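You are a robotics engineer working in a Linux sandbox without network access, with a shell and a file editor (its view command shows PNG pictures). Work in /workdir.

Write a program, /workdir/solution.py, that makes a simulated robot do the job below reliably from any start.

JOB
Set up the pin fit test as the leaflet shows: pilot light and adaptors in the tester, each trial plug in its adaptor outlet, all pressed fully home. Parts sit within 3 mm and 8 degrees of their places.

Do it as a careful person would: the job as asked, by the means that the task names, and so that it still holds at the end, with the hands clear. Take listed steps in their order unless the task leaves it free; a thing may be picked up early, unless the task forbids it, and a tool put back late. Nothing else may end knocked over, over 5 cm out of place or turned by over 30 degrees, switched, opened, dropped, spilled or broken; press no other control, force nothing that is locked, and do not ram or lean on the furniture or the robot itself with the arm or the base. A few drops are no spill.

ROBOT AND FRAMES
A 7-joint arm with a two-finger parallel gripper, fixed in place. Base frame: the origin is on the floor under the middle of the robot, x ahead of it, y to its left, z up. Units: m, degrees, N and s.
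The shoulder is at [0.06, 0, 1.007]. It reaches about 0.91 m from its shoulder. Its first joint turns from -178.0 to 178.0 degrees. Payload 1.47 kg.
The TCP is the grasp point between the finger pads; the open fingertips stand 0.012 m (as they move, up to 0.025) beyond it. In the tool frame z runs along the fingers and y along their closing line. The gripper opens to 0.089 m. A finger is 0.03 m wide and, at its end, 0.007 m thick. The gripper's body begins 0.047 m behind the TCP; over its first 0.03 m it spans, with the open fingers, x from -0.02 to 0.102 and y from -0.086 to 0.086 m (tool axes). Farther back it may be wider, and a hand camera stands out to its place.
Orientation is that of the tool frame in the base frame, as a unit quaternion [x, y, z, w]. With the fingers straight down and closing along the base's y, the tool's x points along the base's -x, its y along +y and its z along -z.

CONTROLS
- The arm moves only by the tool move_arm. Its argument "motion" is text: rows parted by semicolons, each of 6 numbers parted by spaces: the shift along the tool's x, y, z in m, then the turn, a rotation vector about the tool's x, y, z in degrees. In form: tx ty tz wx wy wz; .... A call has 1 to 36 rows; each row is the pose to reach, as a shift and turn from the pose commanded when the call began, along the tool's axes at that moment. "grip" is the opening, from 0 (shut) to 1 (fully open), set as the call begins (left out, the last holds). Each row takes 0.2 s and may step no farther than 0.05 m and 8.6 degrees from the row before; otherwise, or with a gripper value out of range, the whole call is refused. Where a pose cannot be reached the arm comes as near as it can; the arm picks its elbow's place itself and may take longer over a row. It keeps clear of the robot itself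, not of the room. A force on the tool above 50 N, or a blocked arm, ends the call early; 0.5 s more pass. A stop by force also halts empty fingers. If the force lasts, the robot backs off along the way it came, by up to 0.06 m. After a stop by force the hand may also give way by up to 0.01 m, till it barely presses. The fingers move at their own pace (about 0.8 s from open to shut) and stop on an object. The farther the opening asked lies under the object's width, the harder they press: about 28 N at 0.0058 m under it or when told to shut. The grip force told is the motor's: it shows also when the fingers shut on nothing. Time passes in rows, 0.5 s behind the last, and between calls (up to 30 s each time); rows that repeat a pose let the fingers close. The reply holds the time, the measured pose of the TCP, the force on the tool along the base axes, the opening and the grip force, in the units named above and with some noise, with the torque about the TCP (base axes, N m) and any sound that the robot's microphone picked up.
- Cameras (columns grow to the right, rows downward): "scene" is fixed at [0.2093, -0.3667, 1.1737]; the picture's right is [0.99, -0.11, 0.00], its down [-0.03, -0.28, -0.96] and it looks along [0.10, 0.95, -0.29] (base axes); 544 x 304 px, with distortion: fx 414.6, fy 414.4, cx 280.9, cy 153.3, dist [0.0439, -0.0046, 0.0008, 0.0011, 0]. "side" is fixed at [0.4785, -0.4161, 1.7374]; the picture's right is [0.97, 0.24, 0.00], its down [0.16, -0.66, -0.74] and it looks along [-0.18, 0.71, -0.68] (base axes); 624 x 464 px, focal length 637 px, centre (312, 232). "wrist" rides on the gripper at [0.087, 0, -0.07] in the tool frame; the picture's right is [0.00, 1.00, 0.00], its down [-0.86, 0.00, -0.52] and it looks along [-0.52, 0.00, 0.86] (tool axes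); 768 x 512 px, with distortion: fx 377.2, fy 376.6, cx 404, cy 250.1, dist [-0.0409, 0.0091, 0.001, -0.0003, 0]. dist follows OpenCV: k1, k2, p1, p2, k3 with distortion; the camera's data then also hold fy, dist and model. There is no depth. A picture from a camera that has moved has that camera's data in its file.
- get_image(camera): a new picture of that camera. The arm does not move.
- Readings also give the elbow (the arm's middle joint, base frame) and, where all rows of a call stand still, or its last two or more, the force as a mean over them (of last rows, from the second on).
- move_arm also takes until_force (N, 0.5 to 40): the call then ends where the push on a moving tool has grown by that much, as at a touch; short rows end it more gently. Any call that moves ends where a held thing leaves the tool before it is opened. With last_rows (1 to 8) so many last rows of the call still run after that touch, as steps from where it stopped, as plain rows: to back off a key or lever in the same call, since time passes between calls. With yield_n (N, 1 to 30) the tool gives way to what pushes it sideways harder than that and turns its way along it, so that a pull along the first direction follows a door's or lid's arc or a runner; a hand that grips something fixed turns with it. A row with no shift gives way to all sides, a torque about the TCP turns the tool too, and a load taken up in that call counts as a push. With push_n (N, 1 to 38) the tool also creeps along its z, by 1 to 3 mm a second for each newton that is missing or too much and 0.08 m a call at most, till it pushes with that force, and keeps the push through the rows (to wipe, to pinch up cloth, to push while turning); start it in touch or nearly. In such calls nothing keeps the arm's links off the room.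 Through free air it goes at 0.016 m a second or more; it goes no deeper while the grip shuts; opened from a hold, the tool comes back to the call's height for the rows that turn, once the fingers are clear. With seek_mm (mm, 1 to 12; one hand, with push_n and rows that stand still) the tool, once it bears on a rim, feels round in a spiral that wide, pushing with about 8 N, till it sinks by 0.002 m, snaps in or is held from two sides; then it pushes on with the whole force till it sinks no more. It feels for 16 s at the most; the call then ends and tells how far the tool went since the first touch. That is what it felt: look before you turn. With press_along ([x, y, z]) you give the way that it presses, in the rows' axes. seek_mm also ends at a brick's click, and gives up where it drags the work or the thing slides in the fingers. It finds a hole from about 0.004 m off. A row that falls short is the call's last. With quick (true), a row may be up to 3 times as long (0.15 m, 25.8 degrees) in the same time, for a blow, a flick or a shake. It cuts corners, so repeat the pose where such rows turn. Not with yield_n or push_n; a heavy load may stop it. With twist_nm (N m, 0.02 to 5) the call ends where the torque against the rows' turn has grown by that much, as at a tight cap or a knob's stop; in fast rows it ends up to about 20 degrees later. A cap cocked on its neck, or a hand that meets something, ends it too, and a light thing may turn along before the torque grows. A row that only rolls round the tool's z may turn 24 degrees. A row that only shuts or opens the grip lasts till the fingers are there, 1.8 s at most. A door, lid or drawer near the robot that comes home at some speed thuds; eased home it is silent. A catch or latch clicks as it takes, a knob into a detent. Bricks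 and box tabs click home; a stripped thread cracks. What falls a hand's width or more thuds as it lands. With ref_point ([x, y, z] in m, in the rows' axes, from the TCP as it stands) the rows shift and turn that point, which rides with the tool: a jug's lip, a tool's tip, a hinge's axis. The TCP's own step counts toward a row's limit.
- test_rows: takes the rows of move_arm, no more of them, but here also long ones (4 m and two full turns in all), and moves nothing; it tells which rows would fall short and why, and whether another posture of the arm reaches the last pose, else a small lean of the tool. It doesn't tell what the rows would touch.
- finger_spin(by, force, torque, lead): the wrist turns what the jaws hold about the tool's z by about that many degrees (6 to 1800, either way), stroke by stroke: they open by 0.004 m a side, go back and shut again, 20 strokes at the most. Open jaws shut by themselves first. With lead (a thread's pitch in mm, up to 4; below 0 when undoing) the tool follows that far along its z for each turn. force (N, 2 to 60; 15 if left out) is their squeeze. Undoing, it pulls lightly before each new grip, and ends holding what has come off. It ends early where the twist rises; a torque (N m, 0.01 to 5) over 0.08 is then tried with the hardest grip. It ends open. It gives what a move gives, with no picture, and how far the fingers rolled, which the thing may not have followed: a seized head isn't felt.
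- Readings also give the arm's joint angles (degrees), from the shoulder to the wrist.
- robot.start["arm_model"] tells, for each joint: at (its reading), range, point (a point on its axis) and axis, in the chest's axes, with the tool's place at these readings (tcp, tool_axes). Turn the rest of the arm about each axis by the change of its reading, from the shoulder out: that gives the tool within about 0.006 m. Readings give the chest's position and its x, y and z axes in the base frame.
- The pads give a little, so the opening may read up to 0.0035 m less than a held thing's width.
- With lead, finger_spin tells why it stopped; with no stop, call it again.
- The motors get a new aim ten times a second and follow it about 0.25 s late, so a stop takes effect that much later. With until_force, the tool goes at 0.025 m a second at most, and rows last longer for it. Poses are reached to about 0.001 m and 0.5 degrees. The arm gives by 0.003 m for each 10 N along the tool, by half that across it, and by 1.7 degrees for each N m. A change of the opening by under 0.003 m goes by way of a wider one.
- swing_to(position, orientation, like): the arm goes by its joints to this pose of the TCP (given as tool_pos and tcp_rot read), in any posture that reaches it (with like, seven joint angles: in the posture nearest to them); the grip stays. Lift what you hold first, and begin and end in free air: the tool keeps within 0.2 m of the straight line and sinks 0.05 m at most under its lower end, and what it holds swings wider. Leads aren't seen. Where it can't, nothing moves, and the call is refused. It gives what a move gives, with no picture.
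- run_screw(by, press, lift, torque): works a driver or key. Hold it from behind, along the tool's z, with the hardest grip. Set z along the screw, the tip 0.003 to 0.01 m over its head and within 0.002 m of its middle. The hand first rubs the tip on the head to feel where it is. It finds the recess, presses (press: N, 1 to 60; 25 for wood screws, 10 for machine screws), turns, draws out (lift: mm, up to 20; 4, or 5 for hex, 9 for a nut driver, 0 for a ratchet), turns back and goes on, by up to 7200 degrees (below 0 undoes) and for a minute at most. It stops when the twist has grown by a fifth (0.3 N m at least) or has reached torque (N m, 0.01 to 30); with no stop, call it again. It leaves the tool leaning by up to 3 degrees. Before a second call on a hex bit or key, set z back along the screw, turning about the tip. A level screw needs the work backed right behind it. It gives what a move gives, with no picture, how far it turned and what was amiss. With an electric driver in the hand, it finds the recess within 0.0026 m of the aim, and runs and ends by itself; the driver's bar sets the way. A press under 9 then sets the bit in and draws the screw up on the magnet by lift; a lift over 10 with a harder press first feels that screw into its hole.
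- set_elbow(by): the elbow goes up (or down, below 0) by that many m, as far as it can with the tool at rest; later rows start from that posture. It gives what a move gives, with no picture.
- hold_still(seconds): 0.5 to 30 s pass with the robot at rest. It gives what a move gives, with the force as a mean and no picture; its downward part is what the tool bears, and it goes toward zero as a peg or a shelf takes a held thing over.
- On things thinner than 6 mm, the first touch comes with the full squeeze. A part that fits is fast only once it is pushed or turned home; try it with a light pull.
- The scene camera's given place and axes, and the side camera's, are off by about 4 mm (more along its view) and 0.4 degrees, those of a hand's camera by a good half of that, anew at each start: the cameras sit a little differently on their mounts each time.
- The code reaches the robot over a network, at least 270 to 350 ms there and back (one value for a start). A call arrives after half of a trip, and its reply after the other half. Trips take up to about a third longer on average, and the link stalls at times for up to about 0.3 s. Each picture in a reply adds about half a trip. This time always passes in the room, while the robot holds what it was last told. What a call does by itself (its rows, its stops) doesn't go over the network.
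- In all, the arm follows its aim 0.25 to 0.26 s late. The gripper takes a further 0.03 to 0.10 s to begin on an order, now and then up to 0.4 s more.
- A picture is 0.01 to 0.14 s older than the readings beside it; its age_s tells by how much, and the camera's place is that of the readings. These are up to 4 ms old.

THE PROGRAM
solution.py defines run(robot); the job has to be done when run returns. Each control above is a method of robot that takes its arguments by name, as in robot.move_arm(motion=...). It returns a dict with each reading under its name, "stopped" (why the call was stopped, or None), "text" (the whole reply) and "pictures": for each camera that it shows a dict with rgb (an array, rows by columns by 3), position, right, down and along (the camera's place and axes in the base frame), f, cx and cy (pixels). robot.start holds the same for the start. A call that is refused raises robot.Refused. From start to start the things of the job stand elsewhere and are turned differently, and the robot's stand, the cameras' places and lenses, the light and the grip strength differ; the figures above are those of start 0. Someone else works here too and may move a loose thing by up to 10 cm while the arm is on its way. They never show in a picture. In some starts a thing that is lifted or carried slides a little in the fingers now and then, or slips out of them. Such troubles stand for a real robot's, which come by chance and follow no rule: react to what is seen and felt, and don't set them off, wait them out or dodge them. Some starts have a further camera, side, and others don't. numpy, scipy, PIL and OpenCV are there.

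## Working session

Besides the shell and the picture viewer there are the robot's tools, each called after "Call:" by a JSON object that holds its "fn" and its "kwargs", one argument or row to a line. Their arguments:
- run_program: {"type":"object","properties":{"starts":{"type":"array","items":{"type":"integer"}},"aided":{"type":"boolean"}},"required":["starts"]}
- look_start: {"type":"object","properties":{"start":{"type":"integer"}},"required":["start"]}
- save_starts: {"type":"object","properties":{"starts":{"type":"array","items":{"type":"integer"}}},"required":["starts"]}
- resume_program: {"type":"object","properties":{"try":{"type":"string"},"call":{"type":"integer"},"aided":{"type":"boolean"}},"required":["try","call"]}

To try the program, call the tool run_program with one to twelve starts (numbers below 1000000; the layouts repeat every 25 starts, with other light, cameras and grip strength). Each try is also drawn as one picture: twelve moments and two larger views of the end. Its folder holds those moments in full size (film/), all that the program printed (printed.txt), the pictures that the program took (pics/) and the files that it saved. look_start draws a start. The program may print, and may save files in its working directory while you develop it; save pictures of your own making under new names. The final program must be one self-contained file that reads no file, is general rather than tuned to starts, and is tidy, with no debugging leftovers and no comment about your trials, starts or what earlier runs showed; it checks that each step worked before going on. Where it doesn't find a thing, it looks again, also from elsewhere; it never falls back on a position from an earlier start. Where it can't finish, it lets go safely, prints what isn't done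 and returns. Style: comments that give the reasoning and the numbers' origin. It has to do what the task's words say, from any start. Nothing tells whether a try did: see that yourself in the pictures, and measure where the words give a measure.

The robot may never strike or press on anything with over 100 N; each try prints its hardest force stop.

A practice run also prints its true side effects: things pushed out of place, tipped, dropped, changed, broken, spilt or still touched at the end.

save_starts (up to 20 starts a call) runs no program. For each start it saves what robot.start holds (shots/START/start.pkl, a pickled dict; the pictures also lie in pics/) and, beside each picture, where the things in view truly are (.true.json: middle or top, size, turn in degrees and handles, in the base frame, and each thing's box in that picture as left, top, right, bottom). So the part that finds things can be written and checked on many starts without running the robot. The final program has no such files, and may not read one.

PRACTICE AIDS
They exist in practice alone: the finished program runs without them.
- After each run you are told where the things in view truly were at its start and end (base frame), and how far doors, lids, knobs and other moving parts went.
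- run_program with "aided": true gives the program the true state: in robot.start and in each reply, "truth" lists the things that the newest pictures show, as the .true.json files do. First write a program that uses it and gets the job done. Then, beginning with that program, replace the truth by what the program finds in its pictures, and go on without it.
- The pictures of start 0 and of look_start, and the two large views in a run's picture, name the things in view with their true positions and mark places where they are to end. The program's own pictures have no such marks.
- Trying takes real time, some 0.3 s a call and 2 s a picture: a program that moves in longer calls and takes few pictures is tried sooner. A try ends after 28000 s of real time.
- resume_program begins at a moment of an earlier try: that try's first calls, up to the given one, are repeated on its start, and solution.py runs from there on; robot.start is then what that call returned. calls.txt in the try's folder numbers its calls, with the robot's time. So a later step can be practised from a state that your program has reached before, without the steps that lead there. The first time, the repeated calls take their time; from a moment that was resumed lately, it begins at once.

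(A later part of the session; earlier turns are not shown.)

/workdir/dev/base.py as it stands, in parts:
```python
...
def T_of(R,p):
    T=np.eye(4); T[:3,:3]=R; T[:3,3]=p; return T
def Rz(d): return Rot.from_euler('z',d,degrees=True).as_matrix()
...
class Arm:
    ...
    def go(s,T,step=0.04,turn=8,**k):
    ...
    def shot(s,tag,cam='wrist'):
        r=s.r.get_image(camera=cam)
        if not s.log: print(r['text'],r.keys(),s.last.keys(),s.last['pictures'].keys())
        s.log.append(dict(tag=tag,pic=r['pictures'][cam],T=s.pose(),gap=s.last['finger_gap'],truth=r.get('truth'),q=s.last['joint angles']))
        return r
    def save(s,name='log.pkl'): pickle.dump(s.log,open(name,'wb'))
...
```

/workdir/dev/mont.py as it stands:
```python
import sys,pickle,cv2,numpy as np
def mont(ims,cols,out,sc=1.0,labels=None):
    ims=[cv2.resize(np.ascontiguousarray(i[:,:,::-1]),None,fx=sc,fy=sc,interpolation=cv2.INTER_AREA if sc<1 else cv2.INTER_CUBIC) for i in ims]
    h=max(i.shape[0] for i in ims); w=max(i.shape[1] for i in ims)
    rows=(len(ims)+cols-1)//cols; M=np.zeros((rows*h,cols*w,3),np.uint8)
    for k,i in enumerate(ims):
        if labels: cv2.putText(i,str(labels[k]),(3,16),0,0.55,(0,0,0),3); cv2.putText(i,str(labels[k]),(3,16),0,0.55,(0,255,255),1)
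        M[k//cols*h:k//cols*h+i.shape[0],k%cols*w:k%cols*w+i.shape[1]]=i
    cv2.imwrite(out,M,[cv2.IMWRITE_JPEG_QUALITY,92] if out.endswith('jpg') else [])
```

View /workdir/v/a.jpg

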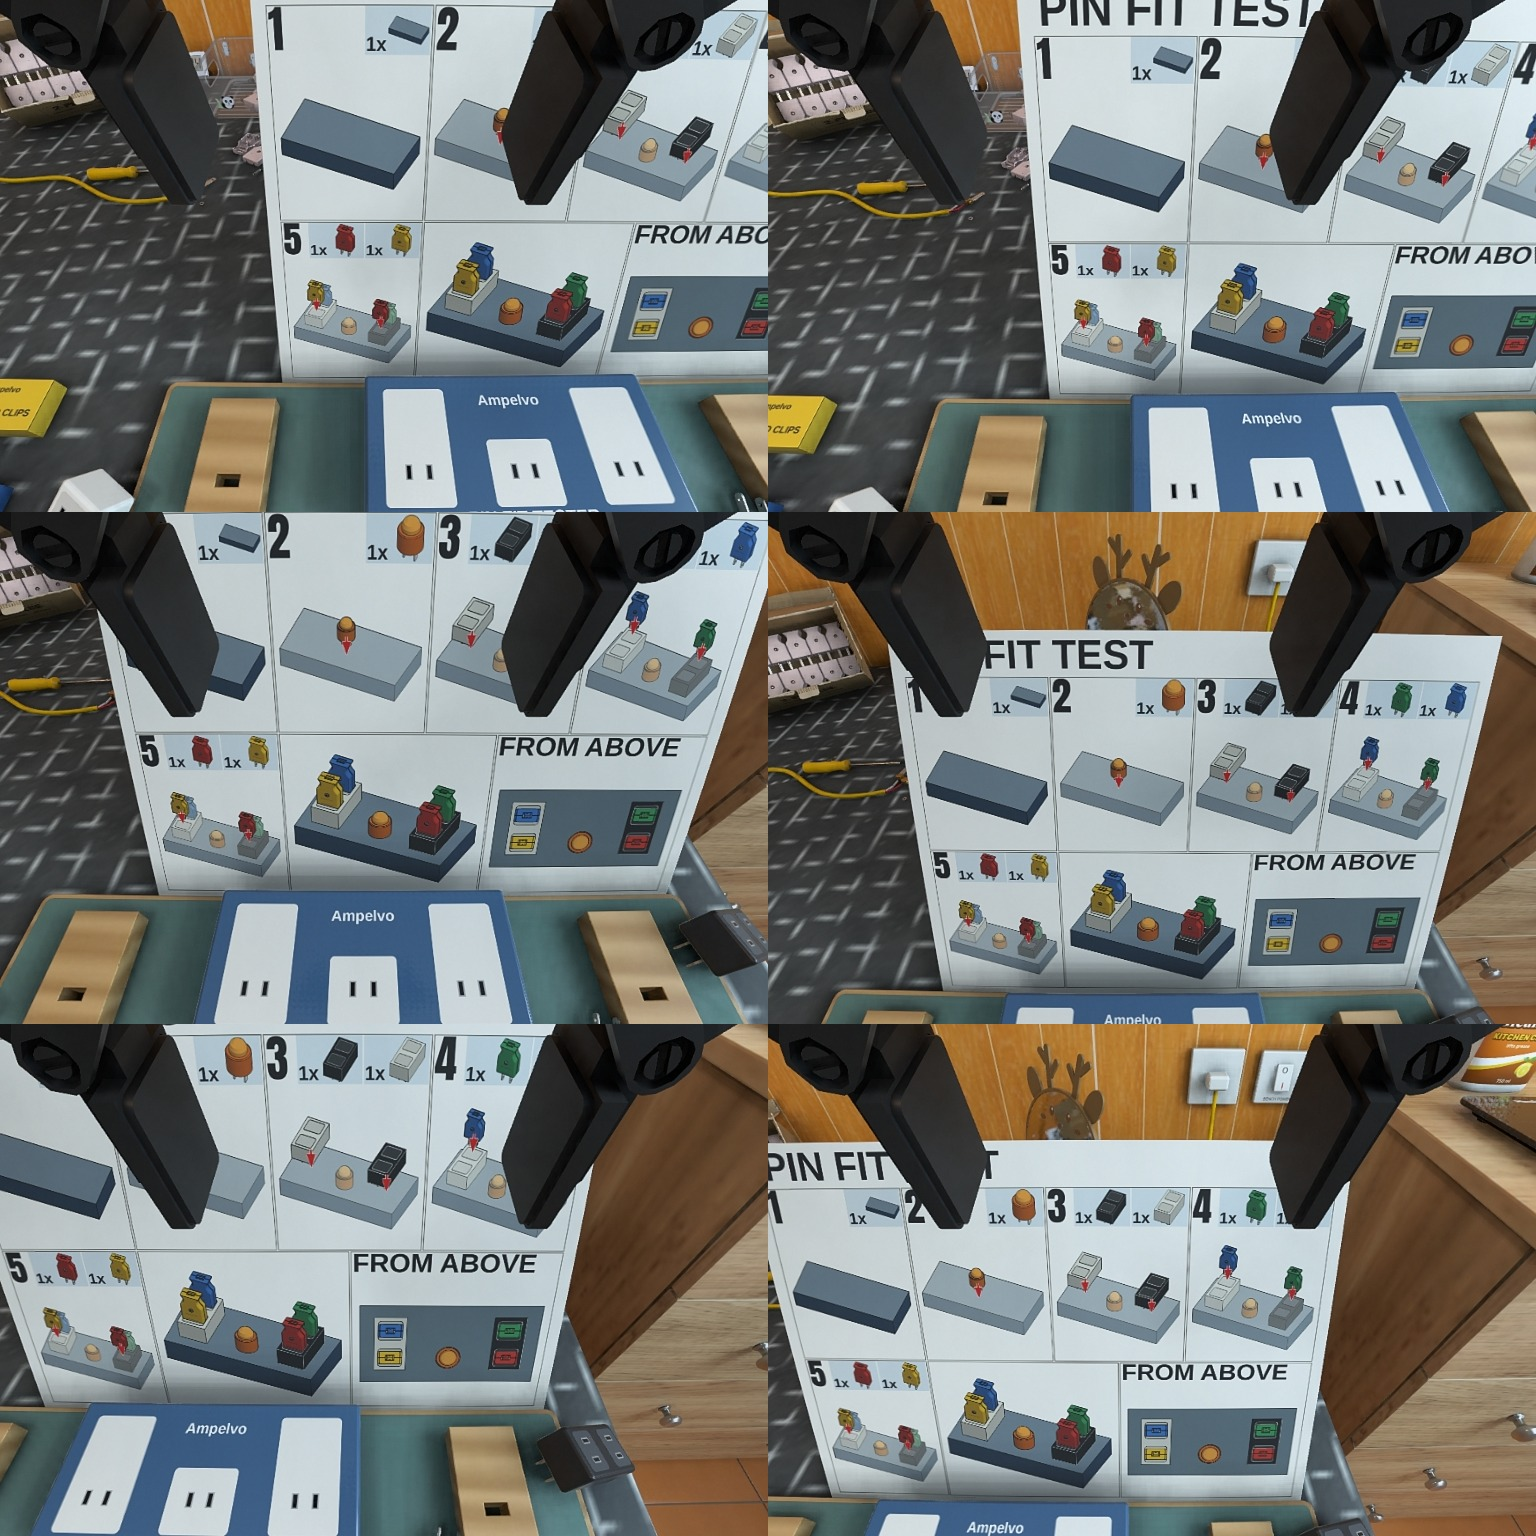

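```bash
cd /workdir; python3 - <<'E'
import sys; sys.path.insert(0,'dev')
from mont import *
L=pickle.load(open('runs/005_start0/log.pkl','rb'))
mont([L[i]['pic']['rgb'][::-1,::-1] for i in (6,10,12,14)],2,'v/a.jpg')
ims=[]
for l in L[14:]:
    t=[t for t in l['truth'] if t['name']==l['tag']][0]; b=t['box']; c=((b[0]+b[2])//2,(b[1]+b[3])//2)
    im=cv2.copyMakeBorder(l['pic']['rgb'],200,200,200,200,0)
    ims.append(im[c[1]+200-85:c[1]+200+85,c[0]+200-85:c[0]+200+85][::-1,::-1])
mont(ims,5,'v/b.jpg',2)
E
```

```text
Traceback (most recent call last):
  File "<stdin>", line 7, in <module>
KeyError: 'box'
```

View /workdir/v/a.jpg

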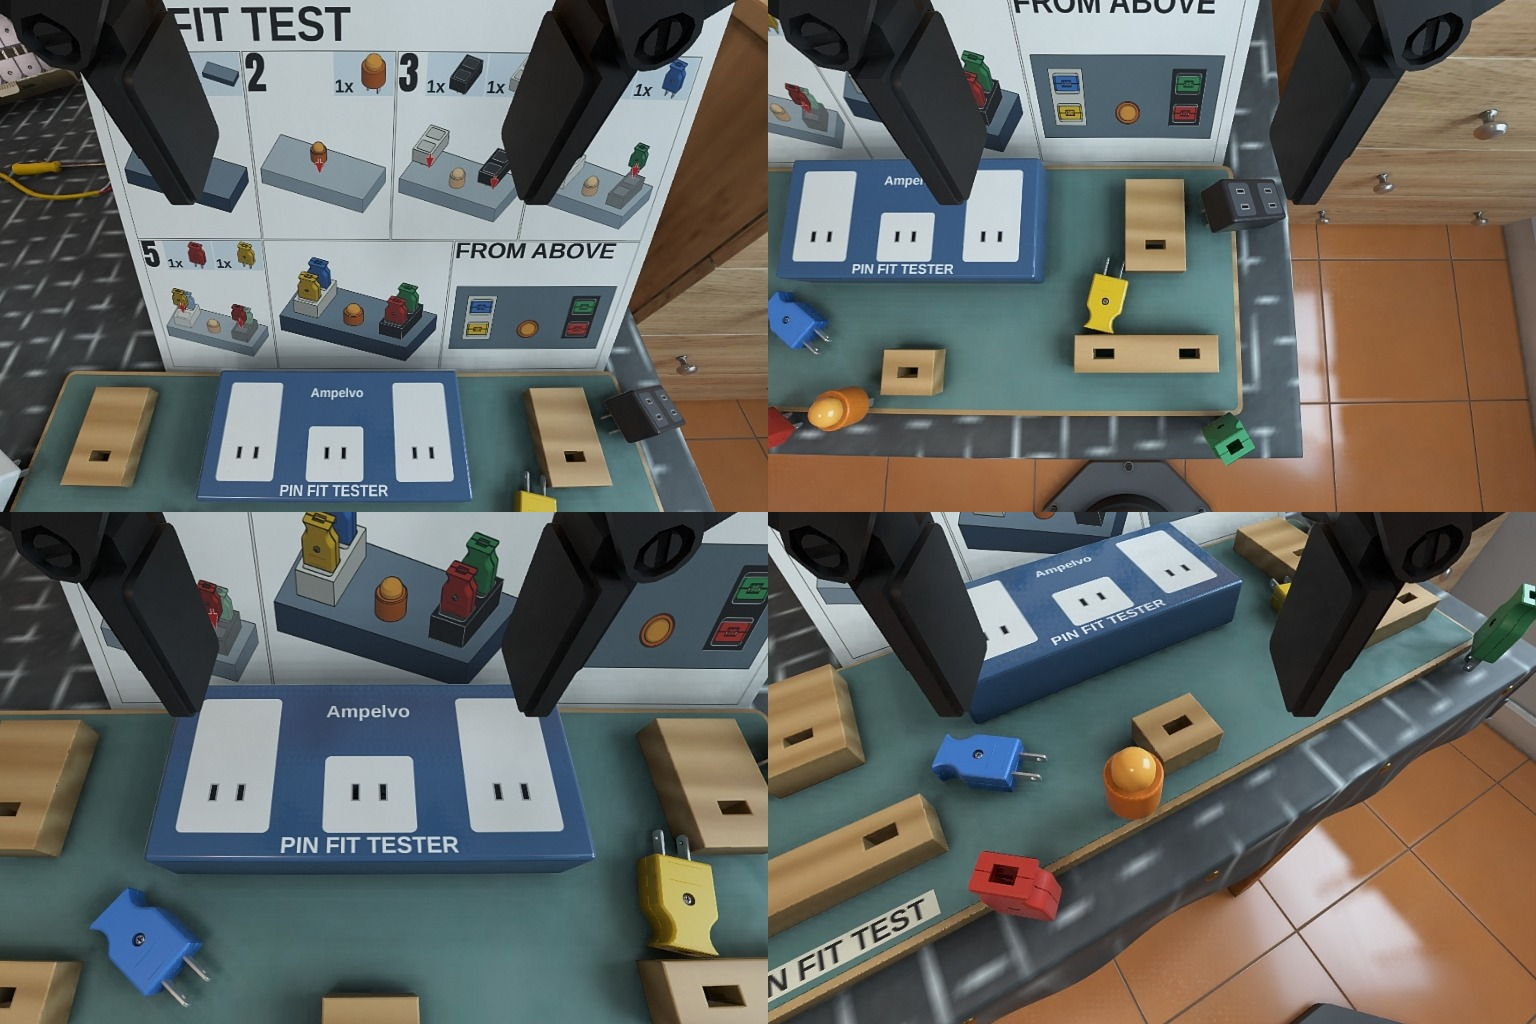

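View /workdir/v/b.jpg

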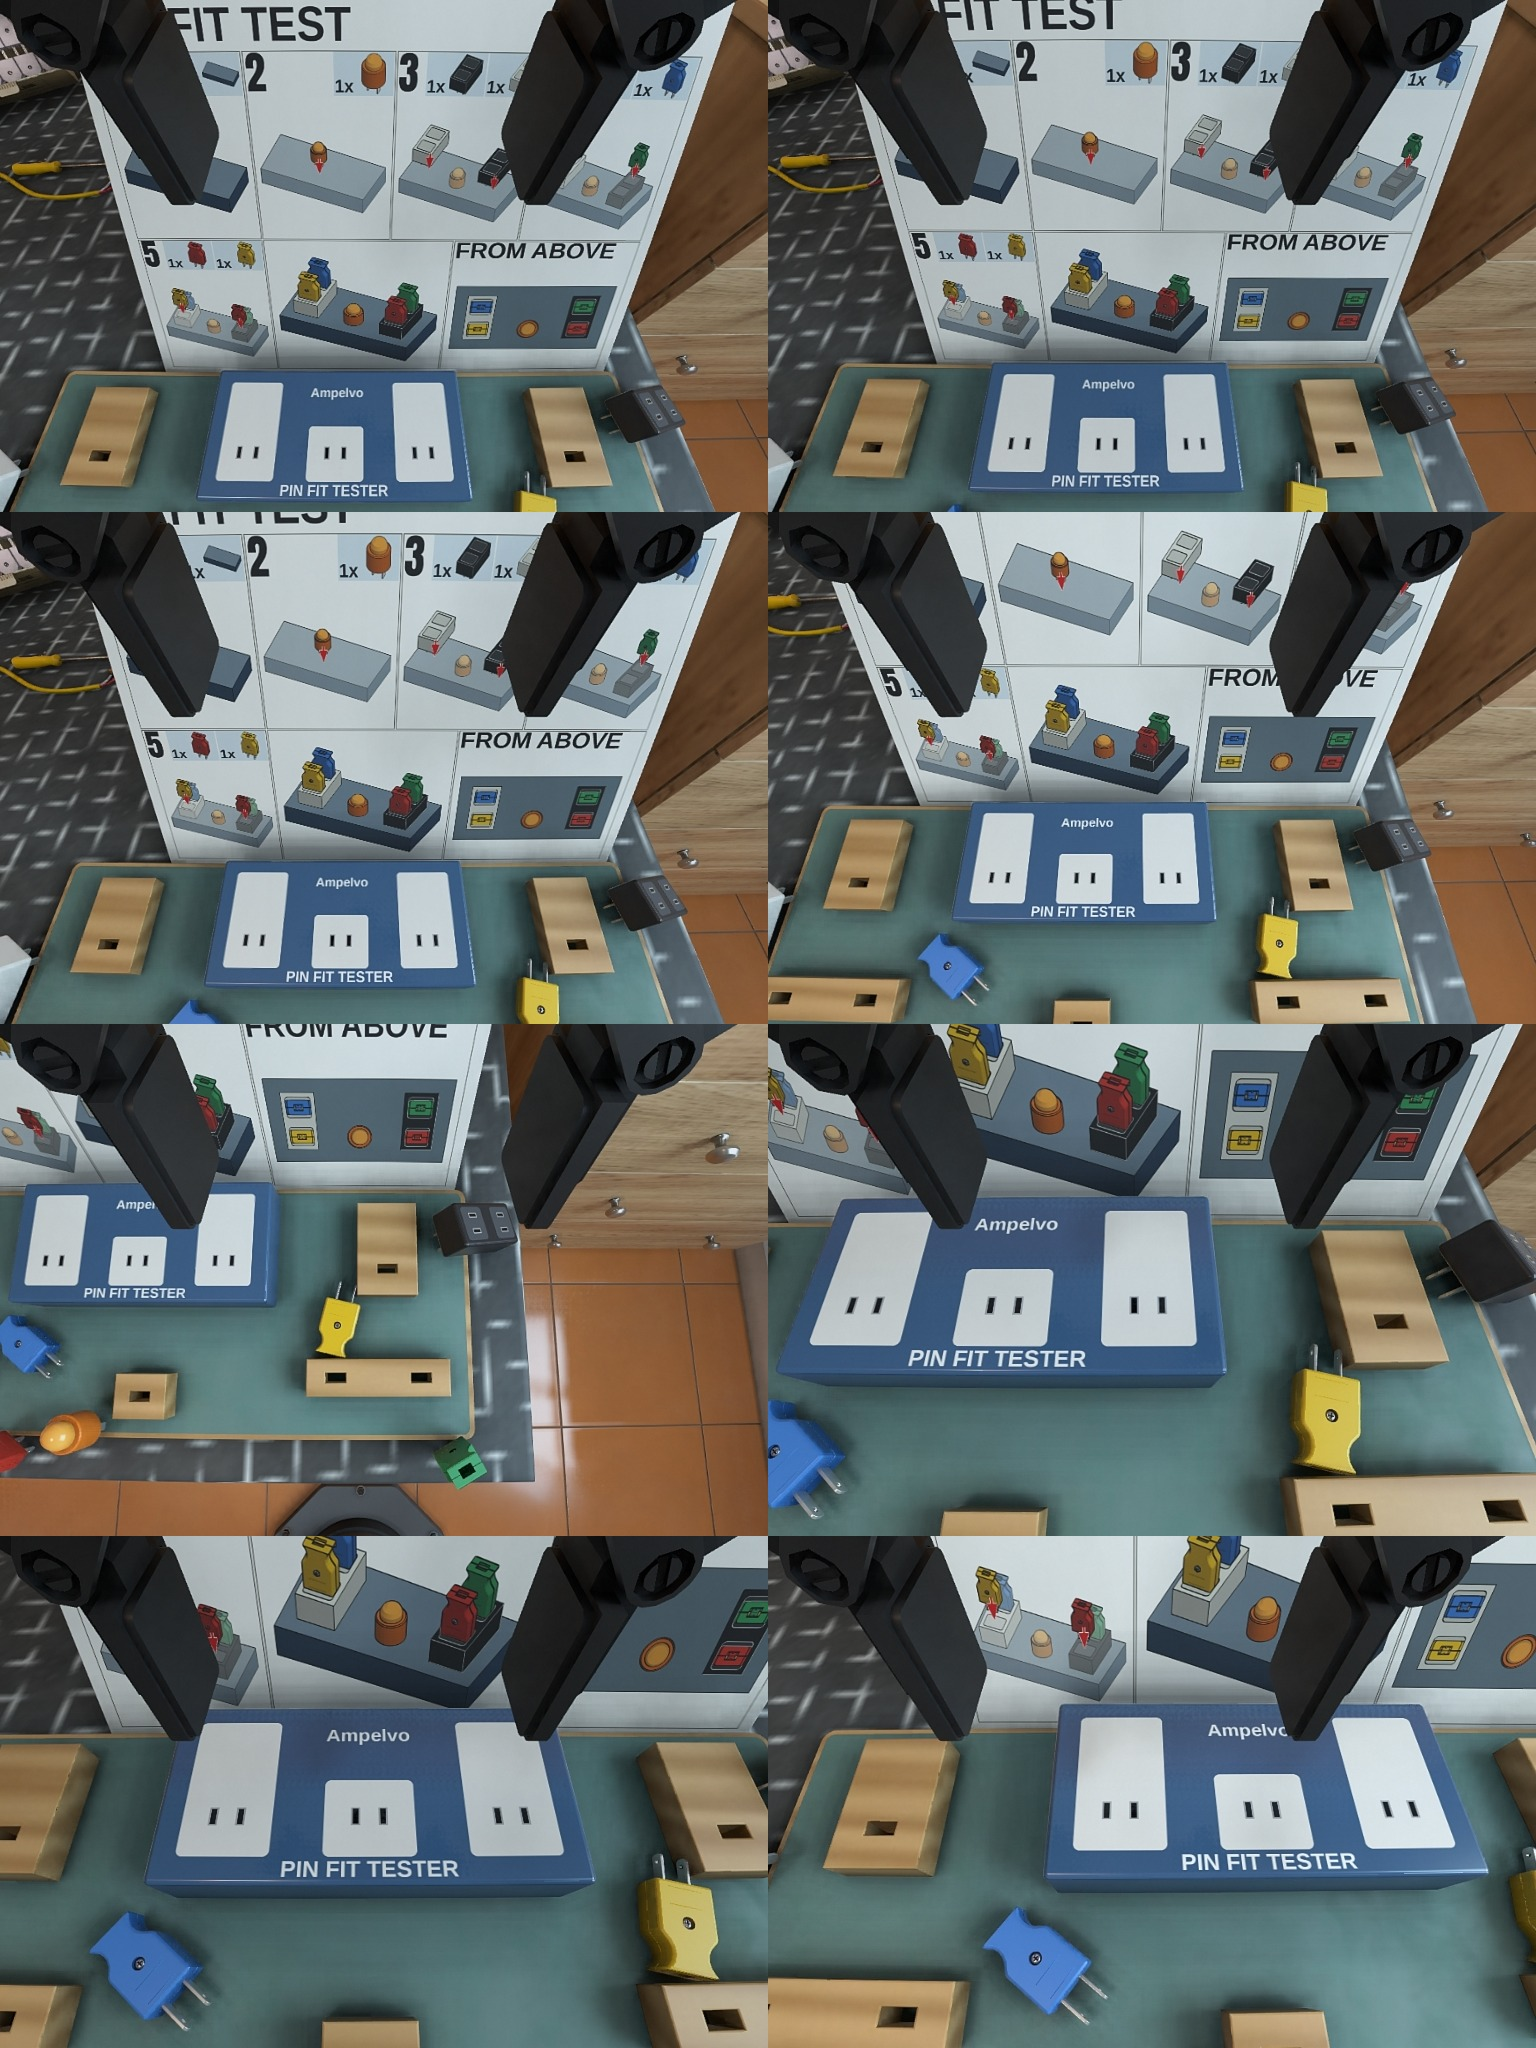

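```bash
cd /workdir; cat >> dev/mont.py <<'E'
def proj(pic,P):
    P=np.asarray(P,float); d=P-pic['position']; z=d@pic['along']; x=d@pic['right']/z; y=d@pic['down']/z
    k=pic.get('dist',np.zeros(5)); r2=x*x+y*y; g=1+k[0]*r2+k[1]*r2*r2
    xd=x*g+2*k[2]*x*y+k[3]*(r2+2*x*x); yd=y*g+k[2]*(r2+2*y*y)+2*k[3]*x*y
    return np.stack([pic['f']*xd+pic['cx'],pic.get('fy',pic['f'])*yd+pic['cy']],-1)
def crop(rgb,c,r):
    im=cv2.copyMakeBorder(rgb,400,400,400,400,0); c=np.clip(np.round(c).astype(int),-200,[950,700])
    return im[c[1]+400-r:c[1]+400+r,c[0]+400-r:c[0]+400+r]
E
python3 - <<'E'
import sys; sys.path.insert(0,'dev')
from mont import *
L=pickle.load(open('runs/005_start0/log.pkl','rb'))
ims=[]
for l in L[14:]:
    t=[t for t in l['truth'] if t['name']==l['tag']][0]
    ims.append(crop(l['pic']['rgb'],proj(l['pic'],t['centre']),85)[::-1,::-1])
print(t)
mont(ims,5,'v/b.jpg',2)
E
```

```text
{'name': 'red trial plug', 'centre': [0.16, 0.542, 0.779], 'size': [0.028, 0.016, 0.058], 'yaw': -83.0, 'tilt': 0, 'foot_top_z': [0.75, 0.808]}
```

View /workdir/v/b.jpg

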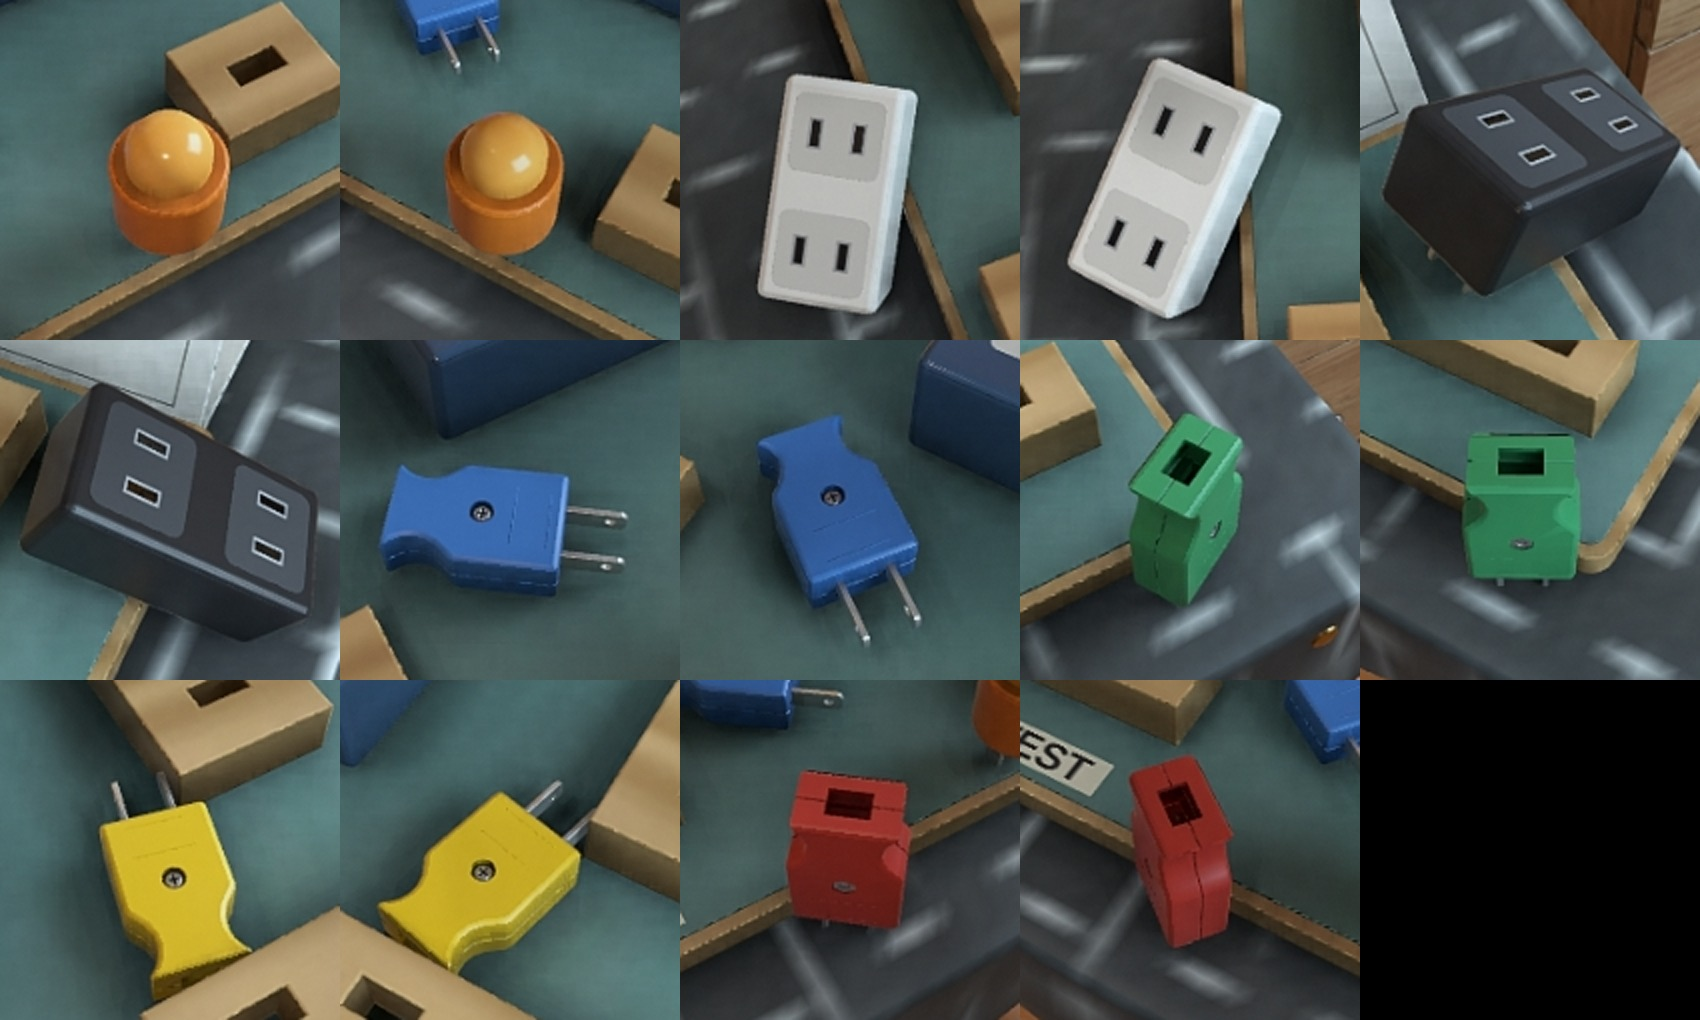

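```bash
cd /workdir; cat > dev/cal0.py <<'E'
import sys; sys.path.insert(0,'dev')
from mont import *
from base import *
from scipy.optimize import least_squares
L=pickle.load(open('runs/005_start0/log.pkl','rb'))
B=T_of(Rz(-45),[0.352,0.579,0.798])
def rect(pic,B,z,x0,x1,y0,y1,s):
    X,Y=np.meshgrid(np.arange(x0,x1,s),np.arange(y1,y0,-s))
    P=np.stack([X,Y,np.full_like(X,z)],-1)@B[:3,:3].T+B[:3,3]
    uv=proj(pic,P).astype(np.float32)
    return cv2.remap(pic['rgb'],uv[...,0],uv[...,1],cv2.INTER_CUBIC)
if __name__=='__main__':
    for l in L[:28:5]:
        p=l['pic']; C=T_of(np.c_[p['right'],p['down'],p['along']],p['position']); print(np.round(np.linalg.inv(l['T'])@C,4)[:3].ravel(),p['age_s'])
    mont([rect(L[i]['pic'],B,0,-0.11,0.11,-0.055,0.055,0.00025) for i in (11,12,13,10)],2,'v/a.jpg')
E
python3 dev/cal0.py
```

```text
[ 3.000e-04 -8.559e-01 -5.171e-01  8.840e-02  1.000e+00  4.000e-04
 -1.000e-04  3.000e-04  2.000e-04 -5.171e-01  8.559e-01 -6.820e-02] 0.094
[-0.000e+00 -8.554e-01 -5.180e-01  8.880e-02  1.000e+00 -4.000e-04
  6.000e-04  4.000e-04 -7.000e-04 -5.180e-01  8.554e-01 -6.950e-02] 0.101
[ 2.000e-04 -8.557e-01 -5.172e-01  8.840e-02  1.000e+00  3.000e-04
 -0.000e+00  5.000e-04  2.000e-04 -5.174e-01  8.557e-01 -6.940e-02] 0.113
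[-2.000e-04 -8.558e-01 -5.175e-01  8.820e-02  1.000e+00  1.000e-04
 -6.000e-04  8.000e-04  5.000e-04 -5.175e-01  8.557e-01 -7.000e-02] 0.104
[-7.000e-04 -8.566e-01 -5.160e-01  8.820e-02  1.000e+00  0.000e+00
 -1.400e-03 -7.000e-04  1.100e-03 -5.160e-01  8.566e-01 -6.920e-02] 0.093
[ 2.000e-04 -8.550e-01 -5.185e-01  8.840e-02  1.000e+00 -4.000e-04
  1.000e-03  7.000e-04 -1.000e-03 -5.185e-01  8.551e-01 -6.900e-02] 0.102
```

View /workdir/v/a.jpg

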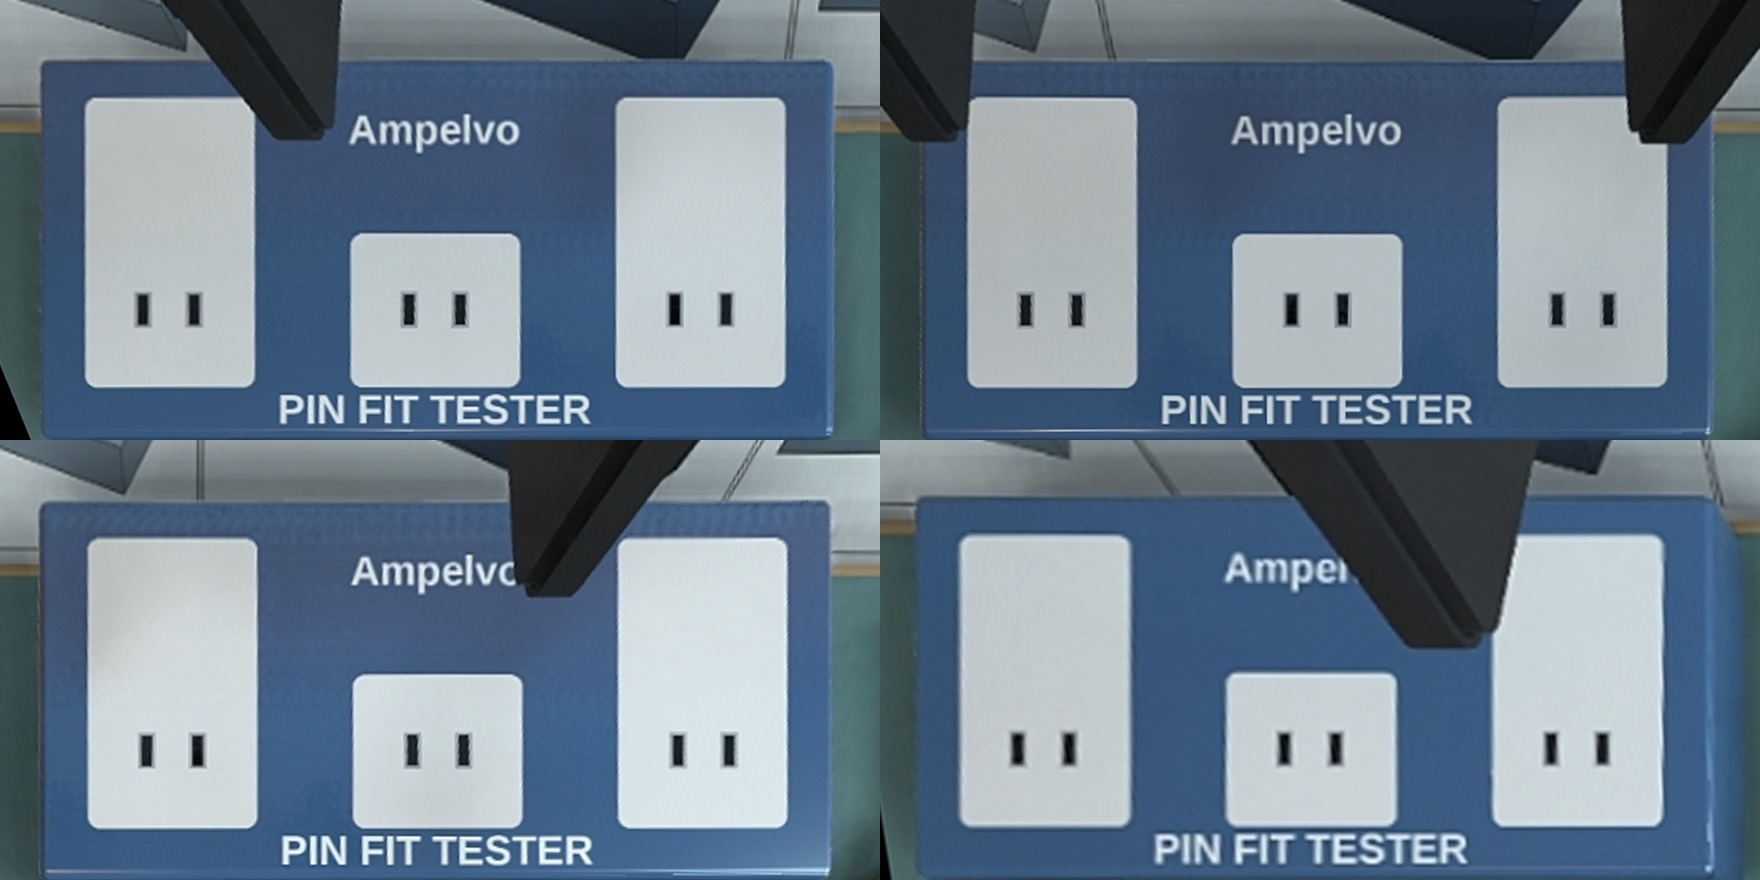

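```bash
cd /workdir; df -h . | tail -1; python3 - <<'E'
import sys; sys.path.insert(0,'dev')
from base import *
for s in range(0,30,3):
    d=pickle.load(open(f'shots/{s}/start.pkl','rb')); p=d['pictures']['wrist']
    T=T_of(Rot.from_quat(d['tcp_rot']).as_matrix(),d['tool_pos'])
    C=T_of(np.c_[p['right'],p['down'],p['along']],p['position']); M=np.linalg.inv(T)@C
    print(s,np.round(M[:3,3],4),np.round(M[:3,2],4),p['f'],p['fy'],p['cx'],p['cy'],p['dist'],p['rgb'].shape,d['pictures']['scene']['position'],d['pictures']['scene']['rgb'].shape)
E
cat dev/base.py > solution.py; cat >> solution.py <<'E'
def run(robot):
    a=Arm(robot)
    D=np.diag([-1.,1,-1])
    still='0 0 0 0 0 0;0 0 0 0 0 0;0 0 0 0 0 0'
    a.go(T_of(D,[0.33,0.2,1.05])); a.go(T_of(Rz(-90)@D,[0.33,0.1,1.05]) if 0 else T_of(Rz(45)@D,[0.33,0.1,1.05]))
    for yaw in (84,174,264):
        a.go(T_of(Rz(yaw)@D,[0.30,-0.02,1.04]))
        for g in (1,0.75,0.5,0.33,0.18,0) if yaw==84 else (1,0.33):
            a.last=robot.move_arm(motion=still,grip=g); a.last=robot.move_arm(motion=still)
            print(yaw,g,a.last['finger_gap'],a.last['joint angles'],a.last['time'],a.last['tool_pos'])
            a.shot('g','scene'); a.shot('w','wrist')
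    print(robot.test_rows(motion='0 0 0 0 0 90; 0 0 0.1 0 0 170')['text'])
    print(robot.test_rows(motion='0 0 0 0 0 -90; 0 0 0.1 0 0 -170'))
    r=robot.set_elbow(by=-0.05); print(r['text'])
    r=robot.move_arm(motion='0.03 0 0 0 0 0; 0.03 0.03 0 0 0 0;0 0.03 0 0 0 0;0 0 0 0 0 0'); print(r['text'])
    q=r['joint angles']
    r=robot.swing_to(position=[0.3,0.3,1.05],orientation=[0,1,0,0],like=[20,0,40,110,0,80,-110]); print(r['text'])
    for i in range(3):
        r=robot.move_arm(motion='0.03 0 0 0 0 0; 0.03 0.03 0 0 0 0;0 0.03 0 0 0 0;0 0 0 0 0 0'); print(r['joint angles'],r['tool_pos'],r['time'])
        r=robot.hold_still(seconds=0.5); print(r['joint angles'],r['tool_pos'],r['time'])
    r=robot.swing_to(position=[0.3,0.3,1.05],orientation=[0,1,0,0],like=[80,0,-40,110,0,80,-110]); print(r['text'])
    r=robot.move_arm(motion='0.03 0 0 0 0 0; 0.03 0.03 0 0 0 0;0 0.03 0 0 0 0;0 0 0 0 0 0'); print(r['joint angles'],r['tool_pos'],r['time'])
    a.save()
E
```

```text
/dev/vda        252G  1.5G   80G   2% /
0 [ 0.088  -0.001  -0.0699] [-5.175e-01  6.000e-04  8.557e-01] 377.2 376.6 404.0 250.1 [-0.0409  0.0091  0.001  -0.0003  0.    ] (512, 768, 3) [ 0.2093 -0.3667  1.1737] (304, 544, 3)
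3 [ 0.085  -0.0015 -0.0704] [-5.158e-01  1.000e-04  8.567e-01] 377.2 376.6 404.0 250.1 [-0.0409  0.0091  0.001  -0.0003  0.    ] (512, 768, 3) [-0.3621  0.6242  1.2291] (304, 544, 3)
6 [ 0.086  -0.0012 -0.0705] [-0.5175  0.001   0.8556] 377.2 376.6 404.0 250.1 [-0.0409  0.0091  0.001  -0.0003  0.    ] (512, 768, 3) [-0.3803  0.8435  1.1448] (304, 544, 3)
9 [ 0.0851 -0.001  -0.0708] [-0.5176 -0.0015  0.8556] 377.2 376.6 404.0 250.1 [-0.0409  0.0091  0.001  -0.0003  0.    ] (512, 768, 3) [-0.8306  0.6173  1.3486] (304, 544, 3)
12 [ 0.0867  0.0011 -0.0708] [-5.160e-01  2.000e-04  8.566e-01] 377.2 376.6 404.0 250.1 [-0.0409  0.0091  0.001  -0.0003  0.    ] (512, 768, 3) [ 0.5043 -0.381   1.2807] (304, 544, 3)
15 [ 0.0855  0.001  -0.0706] [-5.168e-01  3.000e-04  8.561e-01] 377.2 376.6 404.0 250.1 [-0.0409  0.0091  0.001  -0.0003  0.    ] (512, 768, 3) [ 0.6758 -0.431   1.1592] (304, 544, 3)
18 [ 0.0844 -0.0005 -0.0707] [-5.189e-01 -5.000e-04  8.549e-01] 377.2 376.6 404.0 250.1 [-0.0409  0.0091  0.001  -0.0003  0.    ] (512, 768, 3) [ 0.2851 -0.409   1.167 ] (304, 544, 3)
21 [ 0.0844 -0.0001 -0.0706] [-5.161e-01 -4.000e-04  8.564e-01] 377.2 376.6 404.0 250.1 [-0.0409  0.0091  0.001  -0.0003  0.    ] (512, 768, 3) [ 0.6229 -0.4371  1.2163] (304, 544, 3)
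24 [ 0.0868 -0.0012 -0.071 ] [-5.166e-01 -8.000e-04  8.563e-01] 377.2 376.6 404.0 250.1 [-0.0409  0.0091  0.001  -0.0003  0.    ] (512, 768, 3) [ 0.6303 -0.5199  1.3764] (304, 544, 3)
27 [ 0.0846 -0.0004 -0.0707] [-0.5177  0.0013  0.8556] 377.2 376.6 404.0 250.1 [-0.0409  0.0091  0.001  -0.0003  0.    ] (512, 768, 3) [-0.7565  0.6304  1.311 ] (304, 544, 3)
```

Call:
{"fn": "run_program", "kwargs": {
  "starts": [0]
}}

```text
start 0: the program ran to its end; ended at 77 s after 58 calls; force stops 0; side effects: none; picture: runs/006_start0/film.png
truly, at the start (base frame, m): orange pilot light middle [0.22, 0.508, 0.786], turned -49.0 degrees; white twin adaptor middle [0.123, 0.74, 0.772], turned 104.0 degrees; black twin adaptor middle [0.545, 0.406, 0.772], turned -121.0 degrees; blue trial plug middle [0.223, 0.59, 0.77], turned -172.0 degrees; green trial plug middle [0.407, 0.294, 0.779], turned -16.0 degrees; yellow trial plug middle [0.419, 0.431, 0.77], turned -58.0 degrees; red trial plug middle [0.16, 0.542, 0.779], turned -83.0 degrees; pin fit test work board middle [0.318, 0.545, 0.765], turned -45.0 degrees; pin fit tester middle [0.352, 0.579, 0.78], turned -45.0 degrees
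truly, at the end (base frame, m): orange pilot light middle [0.22, 0.508, 0.786], turned -49.0 degrees; white twin adaptor middle [0.123, 0.74, 0.772], turned 104.0 degrees; black twin adaptor middle [0.545, 0.406, 0.772], turned -121.0 degrees; blue trial plug middle [0.223, 0.59, 0.77], turned -172.0 degrees; green trial plug middle [0.407, 0.294, 0.779], turned -16.0 degrees; yellow trial plug middle [0.419, 0.431, 0.77], turned -58.0 degrees; red trial plug middle [0.16, 0.542, 0.779], turned -83.0 degrees; pin fit test work board middle [0.318, 0.545, 0.765], turned -45.0 degrees; pin fit tester middle [0.352, 0.579, 0.78], turned -45.0 degrees
hort by 0.0 m and 90.0 degrees; another posture of the arm reaches the last pose)", 'would fall short': "row 1, 2 (row 1: the arm would meet the robot's body; short by 0.0 m and 90.0 degrees; another posture of the arm reaches the last pose)", 'pictures': {}}
time: 58.6
tool_pos: [0.3005, -0.0203, 1.0394]
tcp_rot: [0.884, -0.467, 0.001, 0.0]
force: [0.5, -0.5, -0.2]
moment: [0.03, 0.0, 0.01]
finger_gap: 0.029
grasp_force: 0.0
joint angles: [171.1, -113.9, -1.2, 122.3, -7.6, 171.7, -140.2]
elbow: [0.3494, -0.042, 0.9364]
out of reach, approached as far as the arm can: row 1
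chest position: [0.0001, -0.0, 1.007]
chest axes: [[1.0, 0.0, 0.0], [0.0, 1.0, 0.0], [0.0, 0.0, 1.0]]
time: 59.7
tool_pos: [0.3014, -0.0216, 1.0394]
tcp_rot: [0.884, -0.467, 0.001, 0.0]
force: [-0.5, 0.0, -0.2]
moment: [-0.04, -0.01, 0.01]
finger_gap: 0.029
grasp_force: 0.1
joint angles: [170.9, -113.9, -1.2, 122.1, -7.4, 171.8, -140.2]
elbow: [0.3465, -0.0476, 0.935]
out of reach, approached as far as the arm can: row 1 (row 1: the arm would meet the robot's body; short by 0.029 m and 0.0 degrees)
joints allow a turn about the tool's z of: [360.0, 0.0]
chest position: [0.0001, -0.0, 1.007]
chest axes: [[1.0, 0.0, 0.0], [0.0, 1.0, 0.0], [0.0, 0.0, 1.0]]
time: 63.6
tool_pos: [0.3001, 0.2997, 1.0497]
tcp_rot: [0.0, 1.0, 0.0, 0.0]
force: [-0.2, -0.2, 0.4]
moment: [-0.01, 0.0, -0.07]
finger_gap: 0.029
grasp_force: 0.2
joint angles: [35.3, -19.1, 13.6, 122.0, 4.5, 76.6, -132.9]
elbow: [0.011, -0.0182, 1.3012]
chest position: [0.0001, -0.0, 1.007]
chest axes: [[1.0, 0.0, 0.0], [0.0, 1.0, 0.0], [0.0, 0.0, 1.0]]
[35.6, -19.0, 13.9, 121.7, 4.6, 76.6, -132.4] [0.2979, 0.3034, 1.0514] 65.4
[35.6, -18.9, 13.9, 121.6, 4.5, 76.7, -132.3] [0.2979, 0.3037, 1.0513] 66.8
[35.5, -19.4, 13.4, 122.3, 4.6, 76.4, -133.0] [0.2996, 0.2992, 1.0495] 68.6
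[35.5, -19.3, 13.5, 122.2, 4.5, 76.5, -132.9] [0.2993, 0.2995, 1.0497] 70.0
[35.4, -18.8, 13.5, 121.6, 4.4, 76.6, -133.0] [0.3024, 0.3009, 1.0506] 71.7
[35.4, -18.7, 13.5, 121.5, 4.4, 76.6, -132.9] [0.3024, 0.3012, 1.0509] 73.2
time: 75.4
tool_pos: [0.3, 0.2998, 1.0494]
tcp_rot: [0.002, 1.0, -0.001, 0.001]
force: [-0.5, -0.9, 0.3]
moment: [0.04, -0.02, 0.0]
finger_gap: 0.029
grasp_force: 0.0
joint angles: [87.4, -21.9, -30.1, 121.8, -11.1, 77.6, -118.2]
elbow: [0.0848, -0.0679, 1.2955]
chest position: [0.0001, -0.0, 1.007]
chest axes: [[1.0, 0.0, 0.0], [0.0, 1.0, 0.0], [0.0, 0.0, 1.0]]
[85.8, -21.6, -29.0, 121.7, -10.6, 77.5, -119.1] [0.3013, 0.2993, 1.0506] 77.0
```

```bash
cd /workdir; grep -E '^(84|174|264|short|out of|would|stopped)|^joint angles' runs/006_start0/printed.txt | cut -c1-220| head -30; python3 - <<'E'
import sys; sys.path.insert(0,'dev')
from mont import *
L=pickle.load(open('runs/006_start0/log.pkl','rb'))
S=[l for l in L if l['tag']=='g']
mont([S[i]['pic']['rgb'] for i in (0,3,5,6,8,9)],3,'v/a.jpg',1)
E
```

```text
84 1 0.0886 [123.2, -106.4, -24.2, 131.8, -46.5, 147.3, -175.1] 9.1 [0.2997, -0.0195, 1.0403]
84 0.75 0.0668 [123.2, -106.4, -24.2, 131.8, -46.5, 147.3, -175.1] 13.7 [0.2997, -0.0195, 1.0403]
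84 0.5 0.0442 [123.2, -106.4, -24.2, 131.8, -46.5, 147.3, -175.1] 18.3 [0.2997, -0.0195, 1.0403]
84 0.33 0.0287 [123.2, -106.4, -24.2, 131.8, -46.5, 147.3, -175.1] 22.8 [0.2997, -0.0195, 1.0403]
84 0.18 0.016 [123.2, -106.4, -24.2, 131.8, -46.5, 147.3, -175.1] 27.1 [0.2997, -0.0195, 1.0403]
84 0 0.0 [123.2, -106.4, -24.2, 131.8, -46.5, 147.3, -175.1] 31.7 [0.2997, -0.0195, 1.0403]
174 1 0.089 [171.1, -113.9, -1.2, 122.3, -7.6, 171.7, -140.2] 39.8 [0.3005, -0.0203, 1.0394]
174 0.33 0.0291 [171.1, -113.9, -1.2, 122.3, -7.6, 171.7, -140.2] 44.6 [0.3005, -0.0203, 1.0394]
264 1 0.0886 [171.1, -113.9, -1.2, 122.3, -7.6, 171.7, -140.2] 50.5 [0.3005, -0.0203, 1.0394]
264 0.33 0.029 [171.1, -113.9, -1.2, 122.3, -7.6, 171.7, -140.2] 55.4 [0.3005, -0.0203, 1.0394]
joint angles: [171.1, -113.9, -1.2, 122.3, -7.6, 171.7, -140.2]
out of reach, approached as far as the arm can: row 1
joint angles: [170.9, -113.9, -1.2, 122.1, -7.4, 171.8, -140.2]
out of reach, approached as far as the arm can: row 1 (row 1: the arm would meet the robot's body; short by 0.029 m and 0.0 degrees)
joint angles: [35.3, -19.1, 13.6, 122.0, 4.5, 76.6, -132.9]
joint angles: [87.4, -21.9, -30.1, 121.8, -11.1, 77.6, -118.2]
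```

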